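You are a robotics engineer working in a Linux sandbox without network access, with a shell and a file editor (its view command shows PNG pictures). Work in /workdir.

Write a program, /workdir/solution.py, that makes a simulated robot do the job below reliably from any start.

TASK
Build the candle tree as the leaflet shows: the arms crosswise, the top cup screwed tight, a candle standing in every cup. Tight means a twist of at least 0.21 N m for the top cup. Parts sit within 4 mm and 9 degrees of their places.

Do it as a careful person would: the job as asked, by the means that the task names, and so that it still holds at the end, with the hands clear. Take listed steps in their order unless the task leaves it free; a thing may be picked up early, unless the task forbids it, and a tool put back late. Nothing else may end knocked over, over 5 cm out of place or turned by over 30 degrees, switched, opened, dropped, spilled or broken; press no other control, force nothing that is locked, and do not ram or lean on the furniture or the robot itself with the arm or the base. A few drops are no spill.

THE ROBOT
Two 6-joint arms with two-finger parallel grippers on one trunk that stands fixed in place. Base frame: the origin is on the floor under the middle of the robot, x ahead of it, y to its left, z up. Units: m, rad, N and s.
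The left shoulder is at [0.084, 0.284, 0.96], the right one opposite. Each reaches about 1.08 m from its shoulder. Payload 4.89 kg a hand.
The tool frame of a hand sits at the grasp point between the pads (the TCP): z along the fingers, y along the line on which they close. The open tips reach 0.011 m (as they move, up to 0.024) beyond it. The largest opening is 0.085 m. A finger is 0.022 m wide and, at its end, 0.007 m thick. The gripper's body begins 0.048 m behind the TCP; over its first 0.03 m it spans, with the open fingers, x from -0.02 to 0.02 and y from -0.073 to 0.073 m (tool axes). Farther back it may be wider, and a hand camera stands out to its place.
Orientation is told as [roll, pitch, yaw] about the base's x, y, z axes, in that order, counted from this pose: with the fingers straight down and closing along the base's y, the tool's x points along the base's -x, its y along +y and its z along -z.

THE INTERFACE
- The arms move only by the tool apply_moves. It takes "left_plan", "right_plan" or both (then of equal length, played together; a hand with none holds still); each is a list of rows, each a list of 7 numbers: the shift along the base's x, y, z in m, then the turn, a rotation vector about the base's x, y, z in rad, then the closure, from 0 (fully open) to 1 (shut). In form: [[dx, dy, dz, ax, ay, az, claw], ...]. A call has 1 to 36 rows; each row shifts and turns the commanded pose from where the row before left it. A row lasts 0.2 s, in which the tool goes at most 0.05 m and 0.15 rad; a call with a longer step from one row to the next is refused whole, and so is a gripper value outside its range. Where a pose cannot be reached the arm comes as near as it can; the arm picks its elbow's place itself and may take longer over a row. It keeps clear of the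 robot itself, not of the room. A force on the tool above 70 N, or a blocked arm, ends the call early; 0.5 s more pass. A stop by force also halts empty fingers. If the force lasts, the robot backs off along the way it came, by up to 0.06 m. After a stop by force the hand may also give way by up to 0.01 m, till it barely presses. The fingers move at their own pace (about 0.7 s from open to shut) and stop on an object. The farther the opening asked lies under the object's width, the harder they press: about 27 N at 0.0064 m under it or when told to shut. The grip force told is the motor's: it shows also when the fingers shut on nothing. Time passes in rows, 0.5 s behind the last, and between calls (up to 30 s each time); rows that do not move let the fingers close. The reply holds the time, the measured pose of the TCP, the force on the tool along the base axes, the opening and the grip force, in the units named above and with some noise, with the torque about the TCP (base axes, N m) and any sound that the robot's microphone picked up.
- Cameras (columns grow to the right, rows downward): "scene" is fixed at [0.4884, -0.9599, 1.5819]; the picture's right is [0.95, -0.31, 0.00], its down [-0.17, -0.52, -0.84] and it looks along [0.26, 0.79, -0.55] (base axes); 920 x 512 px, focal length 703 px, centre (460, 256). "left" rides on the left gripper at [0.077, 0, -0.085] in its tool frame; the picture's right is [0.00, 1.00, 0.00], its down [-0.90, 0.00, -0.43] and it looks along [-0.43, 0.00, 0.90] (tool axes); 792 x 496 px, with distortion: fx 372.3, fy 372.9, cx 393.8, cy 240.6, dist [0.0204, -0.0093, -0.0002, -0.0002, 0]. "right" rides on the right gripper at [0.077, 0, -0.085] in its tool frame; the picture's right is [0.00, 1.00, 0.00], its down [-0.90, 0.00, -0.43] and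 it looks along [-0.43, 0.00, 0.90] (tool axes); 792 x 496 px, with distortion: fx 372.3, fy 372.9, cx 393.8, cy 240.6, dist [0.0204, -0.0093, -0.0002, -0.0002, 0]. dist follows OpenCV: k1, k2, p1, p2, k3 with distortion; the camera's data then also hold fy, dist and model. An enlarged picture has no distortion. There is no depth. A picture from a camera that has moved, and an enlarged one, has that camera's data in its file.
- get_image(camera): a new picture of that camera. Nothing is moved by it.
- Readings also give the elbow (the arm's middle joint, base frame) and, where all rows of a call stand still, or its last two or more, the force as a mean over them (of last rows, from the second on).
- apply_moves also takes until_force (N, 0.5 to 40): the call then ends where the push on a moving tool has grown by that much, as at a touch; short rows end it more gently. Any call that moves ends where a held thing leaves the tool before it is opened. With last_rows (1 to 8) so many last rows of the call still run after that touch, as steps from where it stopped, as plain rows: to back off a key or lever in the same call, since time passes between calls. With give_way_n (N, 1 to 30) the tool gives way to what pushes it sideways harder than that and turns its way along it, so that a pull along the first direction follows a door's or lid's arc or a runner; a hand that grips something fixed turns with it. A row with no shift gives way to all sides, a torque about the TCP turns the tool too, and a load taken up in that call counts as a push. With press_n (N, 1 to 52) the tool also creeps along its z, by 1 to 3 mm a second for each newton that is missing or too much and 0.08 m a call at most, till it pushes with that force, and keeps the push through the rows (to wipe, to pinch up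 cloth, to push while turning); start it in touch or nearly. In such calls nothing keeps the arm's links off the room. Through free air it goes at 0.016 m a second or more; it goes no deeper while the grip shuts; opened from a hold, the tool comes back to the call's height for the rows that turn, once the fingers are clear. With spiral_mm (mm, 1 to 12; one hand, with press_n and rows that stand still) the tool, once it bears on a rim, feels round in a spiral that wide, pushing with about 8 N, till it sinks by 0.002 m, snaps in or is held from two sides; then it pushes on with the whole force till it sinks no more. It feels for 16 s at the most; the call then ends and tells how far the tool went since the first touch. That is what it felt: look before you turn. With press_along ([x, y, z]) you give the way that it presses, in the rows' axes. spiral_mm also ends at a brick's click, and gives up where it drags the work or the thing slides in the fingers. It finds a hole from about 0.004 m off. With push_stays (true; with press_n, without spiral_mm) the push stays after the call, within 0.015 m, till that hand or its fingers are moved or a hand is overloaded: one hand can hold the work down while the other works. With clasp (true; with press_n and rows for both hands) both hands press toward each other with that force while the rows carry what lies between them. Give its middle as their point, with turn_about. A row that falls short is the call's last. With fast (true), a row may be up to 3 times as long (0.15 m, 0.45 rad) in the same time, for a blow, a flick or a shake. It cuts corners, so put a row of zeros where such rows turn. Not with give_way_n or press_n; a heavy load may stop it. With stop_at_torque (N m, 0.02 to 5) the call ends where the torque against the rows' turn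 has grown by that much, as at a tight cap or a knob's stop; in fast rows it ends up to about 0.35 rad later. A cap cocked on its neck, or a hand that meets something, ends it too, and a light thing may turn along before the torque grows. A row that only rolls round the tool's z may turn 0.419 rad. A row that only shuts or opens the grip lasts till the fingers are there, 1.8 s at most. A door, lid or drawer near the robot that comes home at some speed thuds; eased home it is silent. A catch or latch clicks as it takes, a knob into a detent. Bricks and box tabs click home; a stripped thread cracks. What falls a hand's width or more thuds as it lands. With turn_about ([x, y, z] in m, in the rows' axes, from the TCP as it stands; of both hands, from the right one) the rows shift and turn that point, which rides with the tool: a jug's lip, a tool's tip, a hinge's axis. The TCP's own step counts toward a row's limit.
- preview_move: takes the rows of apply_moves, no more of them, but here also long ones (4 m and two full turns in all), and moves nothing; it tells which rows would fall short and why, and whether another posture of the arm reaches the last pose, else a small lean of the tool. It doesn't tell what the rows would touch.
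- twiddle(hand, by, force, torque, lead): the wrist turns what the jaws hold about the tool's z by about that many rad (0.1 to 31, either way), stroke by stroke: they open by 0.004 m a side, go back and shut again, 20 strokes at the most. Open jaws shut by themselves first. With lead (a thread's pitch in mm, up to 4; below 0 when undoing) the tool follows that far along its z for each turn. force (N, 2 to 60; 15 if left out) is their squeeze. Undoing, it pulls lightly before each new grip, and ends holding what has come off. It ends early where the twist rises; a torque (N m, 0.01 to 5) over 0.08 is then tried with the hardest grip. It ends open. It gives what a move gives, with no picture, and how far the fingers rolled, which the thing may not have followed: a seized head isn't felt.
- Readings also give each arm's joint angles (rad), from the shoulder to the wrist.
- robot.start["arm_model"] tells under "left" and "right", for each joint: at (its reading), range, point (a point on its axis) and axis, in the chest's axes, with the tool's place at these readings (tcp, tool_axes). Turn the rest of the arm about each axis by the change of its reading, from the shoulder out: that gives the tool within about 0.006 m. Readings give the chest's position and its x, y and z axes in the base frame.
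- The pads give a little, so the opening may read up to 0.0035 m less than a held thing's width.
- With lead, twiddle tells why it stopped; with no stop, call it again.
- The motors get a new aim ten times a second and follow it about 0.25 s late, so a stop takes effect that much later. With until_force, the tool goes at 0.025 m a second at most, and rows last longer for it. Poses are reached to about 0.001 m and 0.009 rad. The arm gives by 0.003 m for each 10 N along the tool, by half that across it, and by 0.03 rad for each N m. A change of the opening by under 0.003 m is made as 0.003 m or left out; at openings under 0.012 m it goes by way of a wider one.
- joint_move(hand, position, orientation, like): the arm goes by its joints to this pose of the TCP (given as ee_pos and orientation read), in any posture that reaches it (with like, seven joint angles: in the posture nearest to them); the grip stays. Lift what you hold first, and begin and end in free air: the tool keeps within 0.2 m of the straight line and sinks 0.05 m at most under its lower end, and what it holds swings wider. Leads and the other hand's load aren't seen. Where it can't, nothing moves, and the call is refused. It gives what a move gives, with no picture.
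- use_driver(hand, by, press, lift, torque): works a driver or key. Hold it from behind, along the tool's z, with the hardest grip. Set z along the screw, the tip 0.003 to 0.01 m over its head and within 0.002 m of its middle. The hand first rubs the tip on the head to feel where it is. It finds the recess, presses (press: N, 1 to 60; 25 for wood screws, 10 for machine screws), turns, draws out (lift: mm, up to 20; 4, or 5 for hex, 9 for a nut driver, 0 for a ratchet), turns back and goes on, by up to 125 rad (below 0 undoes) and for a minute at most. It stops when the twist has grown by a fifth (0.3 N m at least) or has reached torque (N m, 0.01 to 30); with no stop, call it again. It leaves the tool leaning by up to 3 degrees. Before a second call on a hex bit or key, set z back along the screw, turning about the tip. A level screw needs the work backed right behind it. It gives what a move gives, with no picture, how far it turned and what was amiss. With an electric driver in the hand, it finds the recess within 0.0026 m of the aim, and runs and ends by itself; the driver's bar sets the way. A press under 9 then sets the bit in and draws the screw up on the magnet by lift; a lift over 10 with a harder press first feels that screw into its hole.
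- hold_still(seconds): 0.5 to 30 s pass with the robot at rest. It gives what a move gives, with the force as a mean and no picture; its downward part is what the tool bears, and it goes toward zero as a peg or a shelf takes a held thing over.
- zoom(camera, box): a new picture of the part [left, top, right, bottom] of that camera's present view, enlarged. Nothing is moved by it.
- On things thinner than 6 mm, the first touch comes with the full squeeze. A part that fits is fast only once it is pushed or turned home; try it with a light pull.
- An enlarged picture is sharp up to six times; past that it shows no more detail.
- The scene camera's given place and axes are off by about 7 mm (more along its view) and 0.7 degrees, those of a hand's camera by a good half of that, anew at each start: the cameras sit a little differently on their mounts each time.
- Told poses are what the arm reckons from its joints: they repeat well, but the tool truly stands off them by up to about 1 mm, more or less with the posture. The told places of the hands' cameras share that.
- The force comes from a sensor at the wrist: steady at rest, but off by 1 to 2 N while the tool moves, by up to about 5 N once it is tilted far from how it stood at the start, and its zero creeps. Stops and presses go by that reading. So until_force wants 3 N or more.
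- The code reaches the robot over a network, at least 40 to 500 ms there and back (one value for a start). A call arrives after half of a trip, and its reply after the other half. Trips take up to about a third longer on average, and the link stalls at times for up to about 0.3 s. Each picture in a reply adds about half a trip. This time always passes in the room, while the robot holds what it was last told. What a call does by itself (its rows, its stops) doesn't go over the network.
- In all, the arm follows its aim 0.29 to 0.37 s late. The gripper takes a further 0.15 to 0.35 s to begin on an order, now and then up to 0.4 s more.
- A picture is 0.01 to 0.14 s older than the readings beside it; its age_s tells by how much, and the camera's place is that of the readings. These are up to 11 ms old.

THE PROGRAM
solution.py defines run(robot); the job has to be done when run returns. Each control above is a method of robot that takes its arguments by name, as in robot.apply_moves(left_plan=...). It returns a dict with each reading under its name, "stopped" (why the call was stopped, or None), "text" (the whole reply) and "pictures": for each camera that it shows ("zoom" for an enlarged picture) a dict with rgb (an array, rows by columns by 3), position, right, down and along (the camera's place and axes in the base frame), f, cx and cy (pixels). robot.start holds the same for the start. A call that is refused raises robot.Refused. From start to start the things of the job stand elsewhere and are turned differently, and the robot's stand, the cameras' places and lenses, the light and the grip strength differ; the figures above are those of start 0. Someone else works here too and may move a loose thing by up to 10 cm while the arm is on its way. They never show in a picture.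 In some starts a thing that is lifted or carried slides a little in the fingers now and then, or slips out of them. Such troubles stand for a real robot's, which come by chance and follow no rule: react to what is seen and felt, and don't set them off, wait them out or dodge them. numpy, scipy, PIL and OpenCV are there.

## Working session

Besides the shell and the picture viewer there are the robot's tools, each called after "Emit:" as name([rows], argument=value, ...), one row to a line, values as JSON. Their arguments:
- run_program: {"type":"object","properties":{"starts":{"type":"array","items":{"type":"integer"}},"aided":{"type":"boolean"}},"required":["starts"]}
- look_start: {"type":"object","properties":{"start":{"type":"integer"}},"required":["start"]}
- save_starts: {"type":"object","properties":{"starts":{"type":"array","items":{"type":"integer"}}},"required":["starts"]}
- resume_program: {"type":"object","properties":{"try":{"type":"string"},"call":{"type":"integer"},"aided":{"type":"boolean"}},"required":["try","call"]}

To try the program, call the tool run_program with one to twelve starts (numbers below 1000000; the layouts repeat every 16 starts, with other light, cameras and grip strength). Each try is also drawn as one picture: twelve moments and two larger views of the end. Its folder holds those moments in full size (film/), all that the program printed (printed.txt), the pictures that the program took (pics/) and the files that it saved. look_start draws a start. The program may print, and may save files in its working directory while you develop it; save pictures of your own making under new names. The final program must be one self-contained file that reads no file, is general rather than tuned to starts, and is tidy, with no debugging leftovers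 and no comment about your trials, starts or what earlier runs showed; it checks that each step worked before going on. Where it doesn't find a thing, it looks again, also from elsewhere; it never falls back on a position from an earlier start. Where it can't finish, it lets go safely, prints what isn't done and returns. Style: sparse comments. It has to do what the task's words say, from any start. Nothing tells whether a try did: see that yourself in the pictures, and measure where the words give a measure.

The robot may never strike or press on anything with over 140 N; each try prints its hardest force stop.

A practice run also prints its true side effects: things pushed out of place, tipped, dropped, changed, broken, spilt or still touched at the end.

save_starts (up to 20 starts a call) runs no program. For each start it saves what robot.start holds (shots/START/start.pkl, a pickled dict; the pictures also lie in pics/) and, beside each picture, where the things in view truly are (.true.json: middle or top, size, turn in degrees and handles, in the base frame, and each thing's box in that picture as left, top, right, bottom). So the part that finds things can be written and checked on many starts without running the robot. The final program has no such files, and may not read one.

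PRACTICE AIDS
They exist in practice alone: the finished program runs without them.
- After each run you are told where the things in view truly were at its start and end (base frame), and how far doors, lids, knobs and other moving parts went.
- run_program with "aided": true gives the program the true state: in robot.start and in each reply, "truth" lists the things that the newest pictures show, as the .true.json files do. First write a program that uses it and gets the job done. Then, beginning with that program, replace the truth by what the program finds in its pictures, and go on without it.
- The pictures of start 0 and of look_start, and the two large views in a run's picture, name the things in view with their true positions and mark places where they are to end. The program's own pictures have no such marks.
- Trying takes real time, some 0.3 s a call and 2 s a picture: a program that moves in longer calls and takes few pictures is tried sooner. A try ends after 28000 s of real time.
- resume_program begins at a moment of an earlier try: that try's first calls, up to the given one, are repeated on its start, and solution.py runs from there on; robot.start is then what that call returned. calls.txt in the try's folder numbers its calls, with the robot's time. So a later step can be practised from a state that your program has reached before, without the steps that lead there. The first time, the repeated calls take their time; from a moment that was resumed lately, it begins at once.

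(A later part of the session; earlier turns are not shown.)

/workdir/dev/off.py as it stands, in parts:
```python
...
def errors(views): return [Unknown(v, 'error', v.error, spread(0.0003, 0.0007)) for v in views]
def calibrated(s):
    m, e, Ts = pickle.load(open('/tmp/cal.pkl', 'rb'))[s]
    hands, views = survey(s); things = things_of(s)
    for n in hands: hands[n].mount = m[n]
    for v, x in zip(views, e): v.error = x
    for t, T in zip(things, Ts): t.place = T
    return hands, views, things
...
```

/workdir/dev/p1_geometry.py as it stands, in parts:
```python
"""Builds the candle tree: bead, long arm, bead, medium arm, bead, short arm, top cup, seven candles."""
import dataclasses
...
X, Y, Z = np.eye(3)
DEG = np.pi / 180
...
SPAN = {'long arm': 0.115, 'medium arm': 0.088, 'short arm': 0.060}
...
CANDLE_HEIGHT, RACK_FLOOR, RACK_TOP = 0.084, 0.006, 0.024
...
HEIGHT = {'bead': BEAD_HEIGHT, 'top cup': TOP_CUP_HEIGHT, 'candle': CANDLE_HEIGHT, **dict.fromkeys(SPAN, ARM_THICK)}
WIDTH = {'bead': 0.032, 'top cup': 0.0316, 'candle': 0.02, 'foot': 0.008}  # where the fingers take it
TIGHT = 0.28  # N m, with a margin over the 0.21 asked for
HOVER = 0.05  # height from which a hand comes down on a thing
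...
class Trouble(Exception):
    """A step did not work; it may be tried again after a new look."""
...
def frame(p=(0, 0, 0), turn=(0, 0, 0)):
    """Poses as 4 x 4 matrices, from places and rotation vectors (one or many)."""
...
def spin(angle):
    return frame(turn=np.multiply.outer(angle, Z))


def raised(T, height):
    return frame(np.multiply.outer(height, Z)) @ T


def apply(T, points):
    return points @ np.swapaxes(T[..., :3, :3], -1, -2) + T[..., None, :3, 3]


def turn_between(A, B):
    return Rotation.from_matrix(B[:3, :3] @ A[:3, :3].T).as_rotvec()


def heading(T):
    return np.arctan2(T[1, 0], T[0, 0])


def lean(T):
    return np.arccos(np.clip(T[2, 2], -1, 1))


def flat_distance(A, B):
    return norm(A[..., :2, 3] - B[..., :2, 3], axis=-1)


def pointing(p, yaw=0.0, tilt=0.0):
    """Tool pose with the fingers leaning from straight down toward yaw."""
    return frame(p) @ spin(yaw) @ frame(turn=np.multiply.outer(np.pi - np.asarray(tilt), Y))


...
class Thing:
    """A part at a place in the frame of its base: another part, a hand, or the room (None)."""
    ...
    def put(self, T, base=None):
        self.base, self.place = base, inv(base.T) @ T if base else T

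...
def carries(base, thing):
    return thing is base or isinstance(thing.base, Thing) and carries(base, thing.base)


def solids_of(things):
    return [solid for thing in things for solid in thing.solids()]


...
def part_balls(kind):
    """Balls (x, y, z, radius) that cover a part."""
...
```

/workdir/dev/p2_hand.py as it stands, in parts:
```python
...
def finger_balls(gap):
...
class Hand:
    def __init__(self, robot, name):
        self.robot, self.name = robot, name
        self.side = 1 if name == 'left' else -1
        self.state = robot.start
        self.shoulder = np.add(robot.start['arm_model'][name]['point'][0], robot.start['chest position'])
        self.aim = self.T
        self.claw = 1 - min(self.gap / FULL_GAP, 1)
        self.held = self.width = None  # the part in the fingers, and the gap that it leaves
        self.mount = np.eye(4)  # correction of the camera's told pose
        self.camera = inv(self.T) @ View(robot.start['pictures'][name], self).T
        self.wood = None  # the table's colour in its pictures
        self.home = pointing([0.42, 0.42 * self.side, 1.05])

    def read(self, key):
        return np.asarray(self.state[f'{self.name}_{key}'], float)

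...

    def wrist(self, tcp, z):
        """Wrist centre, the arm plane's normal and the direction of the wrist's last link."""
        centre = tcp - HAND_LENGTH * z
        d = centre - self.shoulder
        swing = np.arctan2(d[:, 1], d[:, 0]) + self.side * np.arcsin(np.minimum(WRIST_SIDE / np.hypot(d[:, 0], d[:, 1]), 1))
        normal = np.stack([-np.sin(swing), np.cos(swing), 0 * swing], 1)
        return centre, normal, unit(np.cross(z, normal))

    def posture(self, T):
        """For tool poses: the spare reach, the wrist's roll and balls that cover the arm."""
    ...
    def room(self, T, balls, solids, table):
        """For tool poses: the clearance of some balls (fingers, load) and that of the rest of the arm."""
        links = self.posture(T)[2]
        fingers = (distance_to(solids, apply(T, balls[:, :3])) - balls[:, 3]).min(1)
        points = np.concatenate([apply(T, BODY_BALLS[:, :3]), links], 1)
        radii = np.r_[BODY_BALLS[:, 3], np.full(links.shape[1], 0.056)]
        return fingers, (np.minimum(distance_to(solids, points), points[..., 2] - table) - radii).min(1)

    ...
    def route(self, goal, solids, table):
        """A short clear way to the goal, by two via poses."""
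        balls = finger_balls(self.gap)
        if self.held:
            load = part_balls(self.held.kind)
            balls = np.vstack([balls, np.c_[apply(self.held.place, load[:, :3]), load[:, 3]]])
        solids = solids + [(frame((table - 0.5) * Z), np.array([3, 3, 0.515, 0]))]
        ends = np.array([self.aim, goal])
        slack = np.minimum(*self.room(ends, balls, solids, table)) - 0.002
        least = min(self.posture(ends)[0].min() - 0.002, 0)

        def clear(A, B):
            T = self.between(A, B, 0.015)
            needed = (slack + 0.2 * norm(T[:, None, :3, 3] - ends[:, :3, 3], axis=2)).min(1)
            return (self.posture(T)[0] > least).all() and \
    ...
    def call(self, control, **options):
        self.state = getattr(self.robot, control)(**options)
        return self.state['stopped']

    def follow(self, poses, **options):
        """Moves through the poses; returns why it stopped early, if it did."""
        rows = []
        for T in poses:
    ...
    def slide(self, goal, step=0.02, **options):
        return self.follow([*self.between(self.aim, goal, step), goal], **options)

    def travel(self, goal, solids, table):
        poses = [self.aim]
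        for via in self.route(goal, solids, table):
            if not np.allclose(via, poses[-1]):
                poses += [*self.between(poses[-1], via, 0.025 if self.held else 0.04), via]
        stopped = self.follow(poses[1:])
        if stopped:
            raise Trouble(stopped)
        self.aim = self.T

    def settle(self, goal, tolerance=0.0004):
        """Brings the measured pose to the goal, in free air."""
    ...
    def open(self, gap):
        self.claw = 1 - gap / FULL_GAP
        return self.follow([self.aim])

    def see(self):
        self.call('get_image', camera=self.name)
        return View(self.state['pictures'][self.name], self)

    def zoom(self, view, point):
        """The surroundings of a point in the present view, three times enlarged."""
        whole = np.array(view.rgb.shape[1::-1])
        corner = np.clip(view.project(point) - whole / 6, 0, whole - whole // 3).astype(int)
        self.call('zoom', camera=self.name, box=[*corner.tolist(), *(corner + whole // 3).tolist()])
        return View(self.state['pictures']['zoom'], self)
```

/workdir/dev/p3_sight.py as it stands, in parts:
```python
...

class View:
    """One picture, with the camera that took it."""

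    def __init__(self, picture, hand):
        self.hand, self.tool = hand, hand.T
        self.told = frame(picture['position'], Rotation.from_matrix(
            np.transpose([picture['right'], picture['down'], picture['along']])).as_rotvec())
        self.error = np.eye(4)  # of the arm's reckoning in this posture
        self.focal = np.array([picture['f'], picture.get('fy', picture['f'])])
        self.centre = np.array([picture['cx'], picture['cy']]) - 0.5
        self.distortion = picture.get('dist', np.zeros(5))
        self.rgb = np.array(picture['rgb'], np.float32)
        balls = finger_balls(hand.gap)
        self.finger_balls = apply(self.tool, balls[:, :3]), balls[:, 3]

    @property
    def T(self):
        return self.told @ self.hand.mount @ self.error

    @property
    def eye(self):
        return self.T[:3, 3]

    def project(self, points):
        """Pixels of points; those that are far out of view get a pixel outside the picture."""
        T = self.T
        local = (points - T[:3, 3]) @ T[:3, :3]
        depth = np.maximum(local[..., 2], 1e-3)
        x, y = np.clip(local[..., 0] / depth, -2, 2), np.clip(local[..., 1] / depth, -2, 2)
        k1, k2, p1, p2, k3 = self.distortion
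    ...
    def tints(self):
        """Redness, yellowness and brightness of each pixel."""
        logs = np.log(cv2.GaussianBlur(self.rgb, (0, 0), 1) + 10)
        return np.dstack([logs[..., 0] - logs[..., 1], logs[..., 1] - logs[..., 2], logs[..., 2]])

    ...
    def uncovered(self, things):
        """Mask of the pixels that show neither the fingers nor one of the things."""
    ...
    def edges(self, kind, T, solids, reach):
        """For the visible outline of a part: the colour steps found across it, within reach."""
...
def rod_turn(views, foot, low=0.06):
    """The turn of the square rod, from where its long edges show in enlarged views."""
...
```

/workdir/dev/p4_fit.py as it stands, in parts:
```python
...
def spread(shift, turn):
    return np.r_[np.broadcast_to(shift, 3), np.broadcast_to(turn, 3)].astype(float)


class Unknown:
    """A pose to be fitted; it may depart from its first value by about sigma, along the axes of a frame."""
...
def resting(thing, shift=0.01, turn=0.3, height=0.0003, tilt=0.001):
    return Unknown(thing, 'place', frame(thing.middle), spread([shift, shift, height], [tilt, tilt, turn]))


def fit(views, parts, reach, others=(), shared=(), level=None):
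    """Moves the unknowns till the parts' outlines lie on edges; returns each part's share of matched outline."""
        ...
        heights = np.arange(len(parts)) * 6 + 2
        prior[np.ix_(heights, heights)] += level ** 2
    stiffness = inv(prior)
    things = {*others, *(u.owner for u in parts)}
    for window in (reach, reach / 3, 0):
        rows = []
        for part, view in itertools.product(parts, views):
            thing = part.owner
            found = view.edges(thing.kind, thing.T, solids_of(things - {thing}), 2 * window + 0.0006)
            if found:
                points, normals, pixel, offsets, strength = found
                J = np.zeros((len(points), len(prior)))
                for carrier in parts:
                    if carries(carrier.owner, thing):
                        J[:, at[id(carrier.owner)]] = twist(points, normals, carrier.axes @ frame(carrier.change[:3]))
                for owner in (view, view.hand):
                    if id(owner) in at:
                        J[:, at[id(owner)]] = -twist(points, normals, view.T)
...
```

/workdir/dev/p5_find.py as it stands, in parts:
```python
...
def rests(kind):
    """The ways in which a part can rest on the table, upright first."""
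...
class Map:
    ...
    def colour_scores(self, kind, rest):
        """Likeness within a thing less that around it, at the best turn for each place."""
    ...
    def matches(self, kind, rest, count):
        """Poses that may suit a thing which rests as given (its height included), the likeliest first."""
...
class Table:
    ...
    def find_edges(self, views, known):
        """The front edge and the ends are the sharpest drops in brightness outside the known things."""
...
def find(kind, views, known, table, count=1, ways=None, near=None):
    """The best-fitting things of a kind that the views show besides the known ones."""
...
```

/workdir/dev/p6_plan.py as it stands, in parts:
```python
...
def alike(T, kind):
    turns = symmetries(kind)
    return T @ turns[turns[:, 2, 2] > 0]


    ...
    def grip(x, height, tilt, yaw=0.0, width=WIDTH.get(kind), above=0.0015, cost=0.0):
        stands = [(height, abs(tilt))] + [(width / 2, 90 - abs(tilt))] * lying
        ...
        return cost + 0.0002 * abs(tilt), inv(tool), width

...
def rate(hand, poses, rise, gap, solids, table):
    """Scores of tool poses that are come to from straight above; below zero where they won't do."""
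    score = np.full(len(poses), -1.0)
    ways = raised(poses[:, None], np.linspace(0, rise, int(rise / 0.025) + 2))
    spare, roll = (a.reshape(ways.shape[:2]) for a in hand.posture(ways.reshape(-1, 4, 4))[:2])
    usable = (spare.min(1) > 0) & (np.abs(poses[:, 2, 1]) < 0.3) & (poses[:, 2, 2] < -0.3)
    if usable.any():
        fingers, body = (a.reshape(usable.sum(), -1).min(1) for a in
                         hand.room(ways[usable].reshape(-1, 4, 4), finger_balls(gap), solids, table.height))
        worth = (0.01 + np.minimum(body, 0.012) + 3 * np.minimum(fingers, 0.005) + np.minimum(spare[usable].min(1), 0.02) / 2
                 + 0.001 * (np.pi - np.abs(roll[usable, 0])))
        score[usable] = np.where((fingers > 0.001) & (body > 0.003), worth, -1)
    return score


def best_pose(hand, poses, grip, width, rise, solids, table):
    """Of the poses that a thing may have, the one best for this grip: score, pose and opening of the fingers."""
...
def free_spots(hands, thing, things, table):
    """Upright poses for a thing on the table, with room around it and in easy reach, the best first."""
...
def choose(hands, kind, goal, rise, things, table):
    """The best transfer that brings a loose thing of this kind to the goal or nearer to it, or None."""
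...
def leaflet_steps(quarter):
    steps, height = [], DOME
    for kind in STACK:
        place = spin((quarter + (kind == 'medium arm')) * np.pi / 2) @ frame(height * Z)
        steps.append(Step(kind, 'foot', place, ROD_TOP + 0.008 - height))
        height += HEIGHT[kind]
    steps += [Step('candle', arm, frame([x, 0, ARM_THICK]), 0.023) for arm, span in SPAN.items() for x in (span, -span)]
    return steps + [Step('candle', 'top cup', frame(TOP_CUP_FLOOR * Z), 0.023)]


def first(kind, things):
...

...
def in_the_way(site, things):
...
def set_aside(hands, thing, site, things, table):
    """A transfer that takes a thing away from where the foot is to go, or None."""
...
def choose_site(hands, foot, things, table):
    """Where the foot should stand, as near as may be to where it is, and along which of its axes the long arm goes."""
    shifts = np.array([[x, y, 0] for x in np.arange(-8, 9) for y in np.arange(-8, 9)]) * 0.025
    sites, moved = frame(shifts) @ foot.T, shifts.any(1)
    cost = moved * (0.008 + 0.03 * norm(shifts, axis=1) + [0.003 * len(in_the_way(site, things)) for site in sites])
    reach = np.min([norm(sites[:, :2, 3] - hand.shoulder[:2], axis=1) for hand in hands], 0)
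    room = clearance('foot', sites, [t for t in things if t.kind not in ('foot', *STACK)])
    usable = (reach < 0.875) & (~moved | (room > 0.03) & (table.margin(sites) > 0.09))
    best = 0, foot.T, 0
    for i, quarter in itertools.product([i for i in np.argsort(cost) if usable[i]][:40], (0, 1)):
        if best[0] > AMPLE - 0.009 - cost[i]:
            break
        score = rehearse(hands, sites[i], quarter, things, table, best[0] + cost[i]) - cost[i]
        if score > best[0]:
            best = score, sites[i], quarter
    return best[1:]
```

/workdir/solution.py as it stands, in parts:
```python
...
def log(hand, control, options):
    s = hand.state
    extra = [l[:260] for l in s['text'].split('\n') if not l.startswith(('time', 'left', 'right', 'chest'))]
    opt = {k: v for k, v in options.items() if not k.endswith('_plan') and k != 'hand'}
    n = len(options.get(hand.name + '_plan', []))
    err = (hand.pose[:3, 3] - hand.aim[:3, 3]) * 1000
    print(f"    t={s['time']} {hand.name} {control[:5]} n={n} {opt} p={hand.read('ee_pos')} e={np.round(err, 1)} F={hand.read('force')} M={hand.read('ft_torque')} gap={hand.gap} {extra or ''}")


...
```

```bash
cd /workdir; python - <<'EOF'
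def sub(path, pairs):
    s = open(path).read()
    for a, b in pairs:
        assert s.count(a) >= 1, (path, a)
        s = s.replace(a, b)
    open(path, 'w').write(s)
sub('dev/p2_hand.py', [
('''    def wrist(self, tcp, z):''', '''    @property
    def balls(self):
        """Balls that cover the fingers and their load, in the tool's frame."""
        load = part_balls(self.held.kind) if self.held else np.zeros((0, 4))
        return np.vstack([finger_balls(self.gap), np.c_[apply(self.held.place if self.held else np.eye(4), load[:, :3]), load[:, 3]]])

    def wrist(self, tcp, z):'''),
('''        balls = finger_balls(self.gap)
        if self.held:
            load = part_balls(self.held.kind)
            balls = np.vstack([balls, np.c_[apply(self.held.place, load[:, :3]), load[:, 3]]])
        solids =''', '''        balls = self.balls
        solids ='''),
('''        self.state = getattr(self.robot, control)(**options)
        return self.state['stopped']
''', '''        self.state = getattr(self.robot, control)(**options)
        if self.held and self.gap < self.width - 0.006:
            kind, self.held, self.aim = self.held.kind, None, self.T
            raise Trouble(f'the {kind} slipped out of the {self.name} hand')
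        return self.state['stopped']
'''),
('''    def travel(self, goal, solids, table):''', '''    def lift(self, height):
        if self.slide(raised(self.aim, height), 0.01):
            raise Trouble(self.state['stopped'])

    def travel(self, goal, solids, table):'''),
])
sub('dev/p3_sight.py', [
("        self.finger_balls = apply(self.tool, balls[:, :3]), balls[:, 3]\n", "        self.finger_balls = apply(self.tool, balls[:, :3]), balls[:, 3]\n        self.load = hand.held.solids() if hand.held else []\n"),
])
sub('dev/p4_fit.py', [
("            found = view.edges(thing.kind, thing.T, solids_of(things - {thing}), 2 * window + 0.0006)\n",
 "            solids = solids_of(things - {thing}) + view.load * (thing.base is not view.hand)\n            found = view.edges(thing.kind, thing.T, solids, 2 * window + 0.0006)\n"),
])
sub('dev/p6_plan.py', [("np.linspace(0, rise, int(rise / 0.025) + 2))", "np.linspace(0, max(rise, HOVER), int(rise / 0.025) + 4))")])
EOF
cat > dev/p7_job.py <<'EOF'


KIT = {'leaflet': 1, 'long arm': 1, 'medium arm': 1, 'short arm': 1, 'candle': 7, 'top cup': 1, 'bead': 3}
SCAN = [(0.74, 0.46), (0.96, 0.46), (0.96, 0.12), (0.74, 0.12), (0.74, -0.38), (0.96, -0.35), (0.88, -0.06)]
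NUDGES = [(0, 0, 0), (0, 0, 0), (1, 0, 3), (-1, 0, -3), (0, 1, 0), (0, -1, 0)]  # mm, mm, degrees


class Job:
    def __init__(self, robot):
        self.hands = [Hand(robot, 'left'), Hand(robot, 'right')]
        self.table = Table(0.75)
        self.things = []  # all that is known, but for what a hand holds
        self.steps = leaflet_steps(0)
        self.calibrated = self.tight = self.checked = False

    @property
    def foot(self):
        return first('foot', self.things)

    @property
    def tree(self):
        return [thing for thing in self.things if carries(self.foot, thing)]

    def undone(self):
        def done(step):
            return any(t.kind == step.kind and t.base and t.base.kind == step.on and norm((t.place - step.place)[:3, 3]) < 0.01
                       for t in self.things)
        return [step for step in self.steps if not done(step)]

    def missing(self):
        counts = {kind: count - sum(t.kind == kind for t in self.things) for kind, count in KIT.items()}
        return {kind: count for kind, count in counts.items() if count > 0}

    # Getting about

    def park(self, hand):
        if flat_distance(hand.aim, hand.home) > 0.01:
            hand.travel(hand.home, solids_of(self.things), self.table.height)

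    def go(self, hand, goal):
        self.park(self.hands[hand is self.hands[0]])
        hand.travel(goal, solids_of(self.things), self.table.height)

    def first_clear(self, hand, poses, room):
        poses = np.array(poses)
        clear = np.minimum(*hand.room(poses, hand.balls, solids_of(self.things), self.table.height)) > room
        return next(iter(poses[clear & (hand.posture(poses)[0] > 0.002)]), None)

    # Looking

    def look_at(self, hand, point, distance, roll=0.0, tilt=0):
        """A view of a point, or none if the camera can't be brought there."""
        toward = np.arctan2(*(point - hand.shoulder)[1::-1])
        poses = []
        for more_tilt, farther in itertools.product((0, 8, 16, 24, 32, 40), (0, 0.04, 0.08)):
            T = pointing([0, 0, 0], toward, (tilt + more_tilt) * DEG) @ spin(roll)
            poses.append(frame(point - apply(T @ hand.camera, (distance + farther) * Z[None])[0]) @ T)
        pose = self.first_clear(hand, [T for T in poses if T[2, 3] > self.table.height + 0.17] or poses, 0.025)
        if pose is None:
            return []
        self.go(hand, pose)
        return [hand.see()]

    def scan(self, roll):
        return [view for x, y in SCAN
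                for view in self.look_at(self.hands[y < 0], np.array([x, y, self.table.height]), 0.43, roll, -10)]

    def circle_foot(self, hands):
        """Views of the foot from several sides, and enlarged ones of its rod."""
        views, zooms = [], []
        for hand, (roll, tilt) in itertools.product(hands, ((-1.6, 0), (0, 25), (1.6, 0))):
            for view in self.look_at(hand, self.foot.T[:3, 3] + 0.08 * Z, 0.25, roll, tilt):
                views.append(view)
                zooms += [hand.zoom(view, self.foot.T[:3, 3] + 0.1 * Z)] if roll else []
        return views, zooms

    def calibrate(self, views):
        """Finds the table's height, the foot and the other things, and how the cameras sit on their mounts."""
        for hand in self.hands:
            hand.wood = np.median(np.concatenate([v.tints[v.uncovered([]) > 0][::20] for v in views if v.hand is hand]), 0)
        mounts = [Unknown(hand, 'mount', hand.mount, spread(0.004, 0.008)) for hand in self.hands]
        plan = Map(views, [], 0.005)
        height = max(np.arange(0.6, 0.9, 0.01), key=lambda h: plan.colour_scores('foot', frame(h * Z))[0].max())
        self.things = [Thing('foot', T) for T in plan.matches('foot', frame(height * Z), 1)]
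        if not self.things or fit(views, [resting(self.foot, turn=0.001, height=0.02)], 0.015, shared=mounts)[0] < SEEN:
            raise Trouble('the foot is not in sight')
        self.table.height = self.foot.T[2, 3]
        self.things += find('leaflet', views, self.things, self.table)
        near, zooms = self.circle_foot(self.hands[::-1])
        views = views + near
        shared = mounts + [Unknown(view, 'error', view.error, spread(0.0003, 0.0007)) for view in views]
        if fit(views, [resting(self.foot, turn=0.001, height=0.01)], 0.012, shared=mounts)[0] < SEEN:
            raise Trouble('the foot has moved')
        self.foot.put(frame(self.foot.T[:3, 3], rod_turn(zooms, self.foot) * Z))
        fit(views, [resting(self.foot, turn=0.001, height=0.01)], 0.003, shared=shared)
        self.table.height = self.foot.T[2, 3]
        self.find_missing(views)
        parts = [resting(t, turn=0.001 if t is self.foot else 0.1) for t in self.things if t.kind in ('foot', *HEIGHT)]
        fit(views, parts, 0.002, self.things, shared, level=0.005)
        self.table.height = self.foot.T[2, 3]
        self.table.find_edges(views, self.things)
        self.calibrated = True
        note('calibrated', self.table.height, self.table.low, self.table.high, [np.r_[h.mount[:3, 3], turn_between(np.eye(4), h.mount)] * 1000 for h in self.hands])  #dev

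    def find_missing(self, views):
        for kind, count in self.missing().items():
            ways = rests(kind)
            if kind == 'candle':
                ways = [frame(RACK_FLOOR * Z)] + (ways if first('rack', self.things) else [])
            found = find(kind, views, self.things, self.table, count, ways)
            self.things += found
            if kind == 'candle' and found and not first('rack', self.things):
                middle, (length, width), turn = cv2.minAreaRect(np.float32([t.T[:2, 3] for t in found]))
                self.things.append(Thing('rack', frame([*middle, self.table.height], (turn + 90 * (length < width)) * DEG * Z)))

    def sight_tree(self, views, reach=0.003):
        """Corrects the places of the foot and of what it bears; returns how well each was seen."""
        parts = [resting(t, reach, 0.003) if t is self.foot else resting(t, 0.0005, 0.05 if t.kind in SPAN else 0.001)
                 for t in self.tree]
        support = dict(zip(self.tree, fit(views, parts, reach, self.things)))
        note('  tree', [(t.kind, round(q, 2), (u.change[:3] * 1000).round(1).tolist(), round(u.change[5] / DEG, 1)) for (t, q), u in zip(support.items(), parts) if q])  #dev
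        return support

    def find_foot(self, views):
        """Finds the foot again after it was moved; its turn is told by the long arm, or else by the rod."""
        foot, arm = self.foot, first('long arm', self.tree)
        plan = Map(views, [t for t in self.things if t.kind in ('rack', 'leaflet')], 0.0025)
        for T in plan.matches('foot', frame(self.table.height * Z), 1):
            foot.put(frame(T[:3, 3], heading(foot.T) * Z))
        fit(views, [resting(foot, turn=0.001)], 0.01, self.things)
        near, zooms = self.circle_foot([self.hands[int(foot.T[1, 3] < 0)]])
        if arm:
            tries = foot.T @ spin(np.arange(-90, 90, 5) * DEG)
            foot.put(max(tries, key=lambda T: fit(near, [resting(Thing(arm.kind, T @ arm.place), 0.001, 0.02)], 0.004)))
            fit(near, [resting(t, 0.003, 0.1) if t is foot else resting(t, 0.0003, 0.02) for t in self.tree], 0.005, self.things)
        else:
            fit(near, [resting(foot, turn=0.001)], 0.003, self.things)
            foot.put(foot.T @ spin((rod_turn(zooms, foot) - heading(foot.T) + np.pi / 4) % (np.pi / 2) - np.pi / 4))
        if self.sight_tree(near)[foot] < SEEN:
            raise Trouble('the foot is not in sight')

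    def take_stock(self, views):
        """Forgets what is no longer where it was, and looks for it."""
        support = self.sight_tree(views)
        if support[self.foot] < SEEN or support.get(first('long arm', self.tree), 1) < SEEN:
            self.find_foot(views)
            support = self.sight_tree(views)
        loose = [t for t in self.things if t.base is None and t.kind in HEIGHT]
        if loose:
            support.update(zip(loose, fit(views, [resting(t, 0.002, 0.03) for t in loose], 0.002, self.things)))
        note('  stock', [(t.kind, round(q, 2)) for t, q in support.items()])  #dev
        self.things = [t for t in self.things if not ((t in loose or t.kind == 'candle') and support[t] < SEEN)]
        self.find_missing(views)

    def look_around(self, roll):
        views = self.scan(roll)
        if self.calibrated:
            self.take_stock(views)
        else:
            self.calibrate(views)
        if self.missing():
            self.find_missing(views + self.scan(1.2 if roll <= 0 else -1.2))
        audit_all(self)  #dev

    def sight_loose(self, hand, thing):
        unknown = resting(thing, 0.003, 0.001 if thing is self.foot else 0.05)
        support, = fit([hand.see()], [unknown], 0.003, self.things)
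        note('  loose', thing.kind, round(support, 2), unknown.change[:3] * 1000, round(unknown.change[5] / DEG, 1), audit(thing))  #dev
        if support < SEEN:
            raise Trouble(f'the {thing.kind} is not where it was')

    def sight_held(self, hand, view):
        """Measures how the part lies in the fingers."""
        unknown = Unknown(hand.held, 'place', hand.T @ frame(0.01 * Z), spread([0.001, 0.0004, 0.001], [0.004, 0.04, 0.01]))
        support, = fit([view], [unknown], 0.002, self.things)
        note('  held', hand.held.kind, round(support, 2), unknown.change[:3] * 1000, unknown.change[3:] / DEG, audit(hand.held))  #dev

    # Handling

    def take(self, transfer):
        hand, thing = transfer.hand, transfer.thing
        note('take', thing.kind, hand.name, round(transfer.score, 3), 'tilt', round(180 - lean(transfer.grip) / DEG), transfer.opening, transfer.source[:3, 3], 'relay' * (transfer.spot is not None))  #dev
        thing.put(transfer.source)
        hand.open(transfer.opening)
        self.go(hand, raised(thing.T @ inv(transfer.grip), HOVER))
        self.sight_loose(hand, thing)
        try:
            hand.settle(raised(thing.T @ inv(transfer.grip), HOVER))
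            hand.slide(thing.T @ inv(transfer.grip), 0.005, until_force=6)
            self.sight_loose(hand, thing)
            if norm((hand.T - thing.T @ inv(transfer.grip))[:3, 3]) > 0.004:
                raise Trouble(f'the fingers could not get around the {thing.kind}')
            hand.settle(thing.T @ inv(transfer.grip), 0.001)
            hand.open(0)
            if abs(hand.gap - transfer.width) > 0.004:
                raise Trouble(f'the fingers did not close on the {thing.kind}')
        except Trouble:
            hand.open(transfer.opening)
            hand.lift(HOVER)
            raise
        thing.put(thing.T, hand)
        thing.place[1, 3] = transfer.grip[1, 3]
        hand.held, hand.width = thing, hand.gap
        self.things.remove(thing)
        hand.lift(0.035)

    def lower(self, hand, goal, leeway=0.003):
        """Feels the held part down to its goal, with small nudges where it catches; tells whether it got there."""
        hand.follow([hand.aim] * 2)
        unloaded, before = hand.read('force'), np.zeros(3)
        for nudge in np.array(NUDGES) * [0.001, 0.001, DEG]:
            if nudge.any():
                hand.lift(0.002)
                axes = frame(hand.held.T[:3, 3])
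                hand.slide(axes @ frame((nudge - before) * [1, 1, 0], (nudge - before) * Z) @ inv(axes) @ hand.aim)
                before = nudge
            hand.slide(raised(hand.aim, (goal - hand.held.T)[2, 3] - 0.003), 0.003, until_force=4)
            short, push = (hand.held.T - goal)[2, 3], (hand.read('force') - unloaded) * [1, 1, 0]
            note('  lower', nudge * 1000, 'short', round(short * 1000, 1), 'push', push, (hand.held.T - goal)[:2, 3] * 1000)  #dev
            if short < leeway:
                return True
            hand.slide(frame(0.0002 * push) @ hand.aim)
        return False

    def let_go(self, hand, opening, rise, T, base=None):
        thing, hand.held = hand.held, None
        thing.put(T, base)
        self.things.append(thing)
        hand.open(opening)
        hand.lift(max(rise, HOVER))
        return thing

    def set_down(self, hand, spots):
        """Stands the held part on the first of the spots that the hand can get to."""
        thing = hand.held
        for spot in spots:
            _, goal, opening = best_pose(hand, alike(spot, thing.kind), thing.place, hand.width, 0, solids_of(self.things), self.table)
            if goal is not None:
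                break
        else:
            raise Trouble(f'no place to put the {thing.kind} down')
        self.go(hand, raised(goal @ inv(thing.place), 0.03))
        if thing.kind != 'foot':
            self.sight_held(hand, hand.see())
        hand.settle(raised(goal @ inv(thing.place), 0.02))
        if not self.lower(hand, goal, 0.006):
            hand.lift(0.03)
            raise Trouble(f'something is under the {thing.kind}')
        self.sight_loose(hand, self.let_go(hand, opening, 0, goal))

    def mount(self, hand, step):
        """Brings the held part to its place on the tree."""
        thing, base = hand.held, first(step.on, self.things)
        solids = solids_of(self.things)
        goals = alike(base.T @ step.place, step.kind)
        if step.kind == 'top cup':
            goals = goals[np.abs(hand.posture(goals @ inv(thing.place))[1] + 2.3) < 0.3]
        _, goal, opening = best_pose(hand, goals, thing.place, hand.width, step.rise, solids, self.table)
        if goal is None:
            raise Trouble(f'the {step.kind} lies badly in the fingers')
        place = inv(base.T) @ goal

        def above(height):
            return raised(base.T @ place @ inv(thing.place), step.rise + height)

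        for _ in range(3):
            beside = self.first_clear(hand, [above(up) @ frame(side * Y) for up in (0.008, 0.025) for side in (0.035, -0.035)], 0.006)
            views = []
            for pose in [above(0.004)] if beside is None else [beside, above(0.004)]:
                self.go(hand, pose)
                views.append(hand.see())
                self.sight_held(hand, views[-1])
                if self.sight_tree(views)[base] < SEEN:
                    raise Trouble(f'the {base.kind} is not where it was')
            note('  base', audit(base))  #dev
            hand.settle(above(0))
            if self.lower(hand, raised(base.T @ place, THREAD * (step.kind == 'top cup'))):
                if step.kind != 'top cup' or self.engage(hand):
                    break
            hand.lift((above(0.004) - hand.T)[2, 3])
        else:
            raise Trouble(f'the {step.kind} does not go to its place')
        if step.kind == 'top cup':
            self.screw(hand, base.T @ place, base)
        else:
            self.let_go(hand, opening, step.rise, base.T @ place, base)
        support = self.sight_tree([hand.see()])[thing]
        note('  placed', round(support, 2), audit(thing))  #dev
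        if support < SEEN:
            raise Trouble(f'the {step.kind} is not seen in its place')

    def engage(self, hand):
        """Turns the top cup onto its thread under a light push; tells whether it then withstands a light pull."""
        hand.follow(hand.aim @ spin(np.linspace(0.1, 4.8, 36)), press_n=6)
        hand.aim = seated = hand.T
        hand.follow([hand.aim] * 2)
        holds = hand.slide(raised(hand.aim, 0.008), 0.001, until_force=9)
        note('  engage', holds, (hand.T - seated)[2, 3] * 1000, hand.read('force'))  #dev
        if holds:
            hand.slide(raised(hand.aim, 0.0003 * hand.read('force')[2]))
        else:
            hand.lift(0.012)
            hand.follow(hand.aim @ spin(np.linspace(-0.1, -4.8, 36)))
        return bool(holds)

    def screw(self, hand, T, foot):
        cup, hand.held = hand.held, None
        cup.put(T, foot)
        self.things.append(cup)
        for _ in range(4):
            if hand.call('twiddle', hand=hand.name, by=31, force=15, lead=1.0) or 'twist' in hand.state['text']:
                break
        hand.aim = hand.T
        hand.open(WIDTH['top cup'] + 0.012)
        hand.follow([hand.aim] * 3)
        unloaded = hand.read('ft_torque')[2]
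        hand.open(0)
        for _ in range(30):
            hand.follow([hand.aim] * 3)
            torque = hand.read('ft_torque')[2] - unloaded
            note('  torque', round(torque, 2))  #dev
            if torque >= TIGHT:
                self.tight = True
                break
            hand.follow([hand.aim @ spin(np.clip((TIGHT - torque) / 6, 0.01, 0.04))])
        hand.open(WIDTH['top cup'] + 0.012)
        hand.lift(HOVER)

    # The job

    def bring(self, transfer):
        self.take(transfer)
        self.set_down(transfer.hand, [transfer.spot])

    def site_foot(self):
        site, quarter = choose_site(self.hands, self.foot, self.things, self.table)
        note('site', (site - self.foot.T)[:2, 3], quarter, heading(self.foot.T) / DEG)  #dev
        if flat_distance(site, self.foot.T) > 0.01:
            for thing in in_the_way(site, self.things):
                self.bring(set_aside(self.hands, thing, site, self.things, self.table))
            transfer = plan(self.hands, self.foot, alike(site, 'foot'), 0, self.things, self.table)
            self.bring(dataclasses.replace(transfer, spot=site))
            self.foot.put(frame(self.foot.T[:3, 3], heading(site) * Z))
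        self.steps = leaflet_steps(quarter)

    def do(self, step):
        goal = first(step.on, self.things).T @ step.place
        transfer = choose(self.hands, step.kind, goal, step.rise, self.things, self.table)
        if transfer is None:
            raise Trouble(f'no {step.kind} can be brought to its place')
        if transfer.spot is None:
            self.take(transfer)
            self.mount(transfer.hand, step)
        else:
            self.bring(transfer)

    def check(self):
        hand = self.hands[int(self.foot.T[1, 3] < 0)]
        views = [view for roll in (-1, 1) for view in self.look_at(hand, self.foot.T[:3, 3] + 0.15 * Z, 0.33, roll, 10)]
        support = self.sight_tree(views)
        if min(q for thing, q in support.items() if thing.kind in ('candle', *SPAN)) < SEEN:
            raise Trouble('a part is not seen in its place')
        self.checked = True

    def empty_hands(self):
        for hand in self.hands:
            if hand.held:
                self.set_down(hand, itertools.islice(free_spots(self.hands, hand.held, self.things, self.table), 30))

    def work(self):
        """Does the steps; after a trouble it takes a new look and goes on, as long as that gets it further."""
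        tries, left = 0, len(self.steps)
        while tries < 5:
            try:
                self.empty_hands()
                self.look_around((0, 0, 0.7, -0.7, 0)[tries])
                if len(self.tree) == 1:
                    self.site_foot()
                while self.undone():
                    self.do(self.undone()[0])
                return self.check()
            except (Trouble, self.hands[0].robot.Refused) as trouble:
                print(f'Trouble: {trouble}')
                note('TROUBLE', trouble)  #dev
                tries, left = 1 if len(self.undone()) < left else tries + 1, min(left, len(self.undone()))

    def leave(self):
        for hand in self.hands:
            self.park(hand)


def run(robot):
    robot = Recorder(robot)  #dev
    job = Job(robot)
    job.work()
    job.leave()
    for step in job.undone():
        print(f'Not done: {step.kind} on the {step.on}')
    print('done' if job.checked and job.tight else 'not checked')
EOF
sed -i "s/^TIGHT = 0.28.*/THREAD = 0.006  # how far the top cup is screwed down\n&/" dev/p1_geometry.py
cat > dev/p8_dev.py <<'EOF'


import os, pickle, time
np.set_printoptions(precision=3, suppress=True, linewidth=400, legacy='1.25')
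LAST = {}
NAMES = {'candle tree foot': 'foot', 'birch bead': 'bead', 'beeswax candle': 'candle'}
LOG = []


def note(*a):
    if not LOG: LOG.append(open(os.environ.get('DEVLOG', 'log.txt'), 'w'))
    print(*a, file=LOG[0], flush=True)


def trace(*a): pass


def audit(thing):
    tr = [t for t in LAST.get('truth') or [] if NAMES.get(t['name'], t['name']) == thing.kind]
    if not tr: return ''
    c = (thing.T @ np.r_[0, 0, {'foot': 0.0825, 'bead': 0.014, 'candle': 0.042, 'top cup': 0.0175}.get(thing.kind, 0.0135), 1])[:3]
    t = min(tr, key=lambda t: norm(c - t['centre']))
    period = 90 if thing.kind == 'foot' else 180
    yaw = f" yaw {(heading(thing.T) / DEG - t['yaw'] + period / 2) % period - period / 2:.1f}" if thing.kind in (*SPAN, 'foot') else ''
    return f"[err {np.round((c - t['centre']) * 1000, 1)}{yaw} lean {lean(thing.T) / DEG:.1f} true {t['tilt']}]"


def audit_all(job):
    note('things', [(t.kind, t.T[:3, 3].round(3).tolist(), round(heading(t.T) / DEG), round(lean(t.T) / DEG)) for t in job.things], 'missing', job.missing())


class Recorder:
    def __init__(self, robot):
        self.robot, self.start, self.Refused = robot, robot.start, robot.Refused
        self.n, self.file = 0, None
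        if not os.environ.get('DEVLOG'):
            self.file = open('replies.pkl', 'wb')
            self.keep(robot.start)

    def keep(self, r):
        if self.file:
            pickle.dump({**r, 'pictures': {k: {a: b for a, b in p.items() if a != 'rgb'} for k, p in (r.get('pictures') or {}).items()}}, self.file)
            self.file.flush()

    def __getattr__(self, control):
        def call(**o):
            self.n += 1
            r = getattr(self.robot, control)(**o)
            self.keep(r)
            if r.get('pictures') and r.get('truth') is not None: LAST['truth'] = r['truth']
            h = 'left' if 'left_plan' in o or 'left' in (o.get('hand'), o.get('camera')) else 'right'
            extra = [l[:200] for l in r['text'].split('\n') if not l.startswith(('time', 'left', 'right', 'chest'))] if not r.get('pictures') else []
            opt = {k: v for k, v in o.items() if not k.endswith('_plan') and k not in ('hand', 'camera')}
            g = lambda k: np.array(r.get(f'{h}_{k}', 0))
            note(f"      #{self.n} t={r.get('time')} {h[0]} {control[:5]} n={len(o.get(h + '_plan', []))} {opt or ''} p={g('ee_pos')} F={g('force')} M={g('ft_torque')} gap={g('finger_gap')} {extra or ''}")
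            return r
        return call
EOF
cat > dev/build.py <<'EOF'
import glob, re, sys
final = 'final' in sys.argv
text = ''.join(open(f).read() for f in sorted(glob.glob('/workdir/dev/p[1-8]_*.py')) if not (final and 'p8' in f))
if final:
    text = ''.join(l for l in text.splitlines(True) if not l.rstrip().endswith('#dev'))
compile(text, 'solution.py', 'exec')
open('/workdir/solution.py', 'w').write(text)
print(len(text.splitlines()), 'lines')
EOF
python dev/build.py
```

```text
1453 lines
```

Emit:
run_program(starts=[9], aided=true)

```text
start 9: the program crashed; ended at 4 s after 3 calls; force stops 0; side effects: none; picture: runs/012_start9/film.png
truly, at the start (base frame, m): candle tree foot middle [0.736, 0.09, 0.822], turned 96.0 degrees; birch bead middle [0.819, 0.569, 0.754], turned -27.0 degrees; long arm middle [0.685, 0.443, 0.753], turned -90.0 degrees; birch bead middle [1.008, 0.475, 0.754], turned 138.0 degrees; medium arm middle [0.733, 0.431, 0.753], turned -90.0 degrees; birch bead middle [0.777, 0.218, 0.754], turned -170.0 degrees; short arm middle [0.856, 0.388, 0.753], turned -133.0 degrees; beeswax candle middle [0.802, -0.036, 0.788], turned -90.0 degrees; beeswax candle middle [0.802, -0.092, 0.788], turned -90.0 degrees; beeswax candle middle [0.802, -0.148, 0.788], turned -90.0 degrees; beeswax candle middle [0.802, -0.204, 0.788], turned -90.0 degrees; beeswax candle middle [0.858, -0.064, 0.788], turned -90.0 degrees; beeswax candle middle [0.858, -0.12, 0.788], turned -90.0 degrees; beeswax candle middle [0.858, -0.176, 0.788], turned -90.0 degrees; top cup middle [0.84, -0.316, 0.757], turned -47.0 degrees
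truly, at the end (base frame, m): candle tree foot middle [0.736, 0.09, 0.822], turned 96.0 degrees; birch bead middle [0.819, 0.569, 0.754], turned -27.0 degrees; long arm middle [0.685, 0.443, 0.753], turned -90.0 degrees; birch bead middle [1.008, 0.475, 0.754], turned 138.0 degrees; medium arm middle [0.733, 0.431, 0.753], turned -90.0 degrees; birch bead middle [0.777, 0.218, 0.754], turned -170.0 degrees; short arm middle [0.856, 0.388, 0.753], turned -133.0 degrees; beeswax candle middle [0.802, -0.036, 0.788], turned -90.0 degrees; beeswax candle middle [0.802, -0.092, 0.788], turned -90.0 degrees; beeswax candle middle [0.802, -0.148, 0.788], turned -90.0 degrees; beeswax candle middle [0.802, -0.204, 0.788], turned -90.0 degrees; beeswax candle middle [0.858, -0.064, 0.788], turned -90.0 degrees; beeswax candle middle [0.858, -0.12, 0.788], turned -90.0 degrees; beeswax candle middle [0.858, -0.176, 0.788], turned -90.0 degrees; top cup middle [0.84, -0.316, 0.757], turned -47.0 degrees
Traceback (most recent call last):
  File "solution.py", line 1392, in run
    job.work()
    ~~~~~~~~^^
  File "solution.py", line 1373, in work
    self.look_around((0, 0, 0.7, -0.7, 0)[tries])
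    ~~~~~~~~~~~~~~~~^^^^^^^^^^^^^^^^^^^^^^^^^^^^^
  File "solution.py", line 1153, in look_around
    views = self.scan(roll)
  File "solution.py", line 1063, in scan
    for view in self.look_at(self.hands[y < 0], np.array([x, y, self.table.height]), 0.43, roll, -10)]
                ~~~~~~~~~~~~^^^^^^^^^^^^^^^^^^^^^^^^^^^^^^^^^^^^^^^^^^^^^^^^^^^^^^^^^^^^^^^^^^^^^^^^^
  File "solution.py", line 1059, in look_at
    return [hand.see()]
            ~~~~~~~~^^
  File "solution.py", line 351, in see
    return View(self.state['pictures'][self.name], self)
  File "solution.py", line 441, in __init__
    self.hand, self.tool = hand, hand.T
                                 ^^^^^^
  File "solution.py", line 204, in T
    return frame(self.read('ee_pos'), Rotation.from_euler('xyz', self.read('orientation')).as_rotvec()) @ pointing([0, 0, 0])
                 ~~~~~~~~~^^^^^^^^^^
  File "solution.py", line 200, in read
    return np.asarray(self.state[f'{self.name}_{key}'], float)
                      ~~~~~~~~~~^^^^^^^^^^^^^^^^^^^^^^
KeyError: 'left_ee_pos'
```

```bash
cd /workdir; python - <<'EOF'
import pickle
f = open('runs/012_start9/replies.pkl', 'rb')
rs = []
try:
    while 1: rs.append(pickle.load(f))
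except EOFError: pass
print(rs[-1].keys(), rs[-1]['text'][:300])
def sub(path, pairs):
    s = open(path).read()
    for a, b in pairs:
        assert s.count(a) >= 1, (path, a)
        s = s.replace(a, b)
    open(path, 'w').write(s)
sub('dev/p2_hand.py', [
("        self.state = robot.start\n", "        self.update(robot.start)\n"),
("inv(self.T) @ View(robot.start['pictures'][name], self).T", "inv(self.T) @ camera_pose(robot.start['pictures'][name])"),
('''    @property
    def T(self):
        return frame(self.read('ee_pos'), Rotation.from_euler('xyz', self.read('orientation')).as_rotvec()) @ pointing([0, 0, 0])

    @property
    def gap(self):
        return float(self.read('finger_gap'))
''', '''    def update(self, state):
        self.state = state
        self.T = frame(self.read('ee_pos'), Rotation.from_euler('xyz', self.read('orientation')).as_rotvec()) @ pointing([0, 0, 0])
        self.gap = float(self.read('finger_gap'))
'''),
("        self.state = getattr(self.robot, control)(**options)\n", "        self.update(getattr(self.robot, control)(**options))\n"),
('''        self.call('get_image', camera=self.name)
        return View(self.state['pictures'][self.name], self)
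''', '''        picture = self.robot.get_image(camera=self.name)['pictures'][self.name]
        note('      settled by', (camera_pose(picture) @ inv(self.camera) - self.T)[:3, 3] * 1000)  #dev
        self.aim = self.T = camera_pose(picture) @ inv(self.camera)
        return View(picture, self)
'''),
('''        self.call('zoom', camera=self.name, box=[*corner.tolist(), *(corner + whole // 3).tolist()])
        return View(self.state['pictures']['zoom'], self)
''', '''        box = [*corner.tolist(), *(corner + whole // 3).tolist()]
        return View(self.robot.zoom(camera=self.name, box=box)['pictures']['zoom'], self)
'''),
])
sub('dev/p3_sight.py', [
('''        self.told = frame(picture['position'], Rotation.from_matrix(
            np.transpose([picture['right'], picture['down'], picture['along']])).as_rotvec())
''', "        self.told = camera_pose(picture)\n"),
('class View:', '''def camera_pose(picture):
    axes = np.transpose([picture['right'], picture['down'], picture['along']])
    return frame(picture['position'], Rotation.from_matrix(axes).as_rotvec())


class View:'''),
])
sub('dev/p8_dev.py', [('''            note(f"      #{self.n} t=''', '''            if r.get('pictures'): note(f"      #{self.n} {control} {o['camera']}")
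            else: note(f"      #{self.n} t=''')])
EOF
python dev/build.py
```

```text
dict_keys(['stopped', 'text', 'taken', 'truth', 'pictures']) taken
1457 lines
```

Emit:
run_program(starts=[9], aided=true)

```text
start 9: the program ran to its end; ended at 881 s after 429 calls; force stops 0; side effects: none; picture: runs/013_start9/film.png
truly, at the start (base frame, m): candle tree foot middle [0.736, 0.09, 0.822], turned 96.0 degrees; birch bead middle [0.819, 0.569, 0.754], turned -27.0 degrees; long arm middle [0.685, 0.443, 0.753], turned -90.0 degrees; birch bead middle [1.008, 0.475, 0.754], turned 138.0 degrees; medium arm middle [0.733, 0.431, 0.753], turned -90.0 degrees; birch bead middle [0.777, 0.218, 0.754], turned -170.0 degrees; short arm middle [0.856, 0.388, 0.753], turned -133.0 degrees; beeswax candle middle [0.802, -0.036, 0.788], turned -90.0 degrees; beeswax candle middle [0.802, -0.092, 0.788], turned -90.0 degrees; beeswax candle middle [0.802, -0.148, 0.788], turned -90.0 degrees; beeswax candle middle [0.802, -0.204, 0.788], turned -90.0 degrees; beeswax candle middle [0.858, -0.064, 0.788], turned -90.0 degrees; beeswax candle middle [0.858, -0.12, 0.788], turned -90.0 degrees; beeswax candle middle [0.858, -0.176, 0.788], turned -90.0 degrees; top cup middle [0.84, -0.316, 0.757], turned -47.0 degrees
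truly, at the end (base frame, m): candle tree foot middle [0.736, 0.09, 0.822], turned 96.0 degrees; birch bead middle [0.736, 0.09, 0.866], turned -81.0 degrees; long arm middle [0.736, 0.09, 0.813], turned -172.0 degrees; birch bead middle [0.736, 0.09, 0.826], turned 129.0 degrees; medium arm middle [0.736, 0.09, 0.853], turned 95.0 degrees; birch bead middle [0.736, 0.089, 0.786], turned 176.0 degrees; short arm middle [0.736, 0.09, 0.893], turned -175.0 degrees; beeswax candle middle [0.85, 0.106, 0.854], turned -67.0 degrees; beeswax candle middle [0.622, 0.074, 0.854], turned -82.0 degrees; beeswax candle middle [0.795, 0.096, 0.934], turned -69.0 degrees; beeswax candle middle [0.676, 0.084, 0.934], turned -55.0 degrees; beeswax candle middle [0.743, 0.002, 0.894], turned -101.0 degrees; beeswax candle middle [0.728, 0.178, 0.894], turned -100.0 degrees; beeswax candle middle [0.736, 0.089, 0.954], turned -70.0 degrees; top cup middle [0.736, 0.09, 0.909], turned -164.0 degrees
done
```

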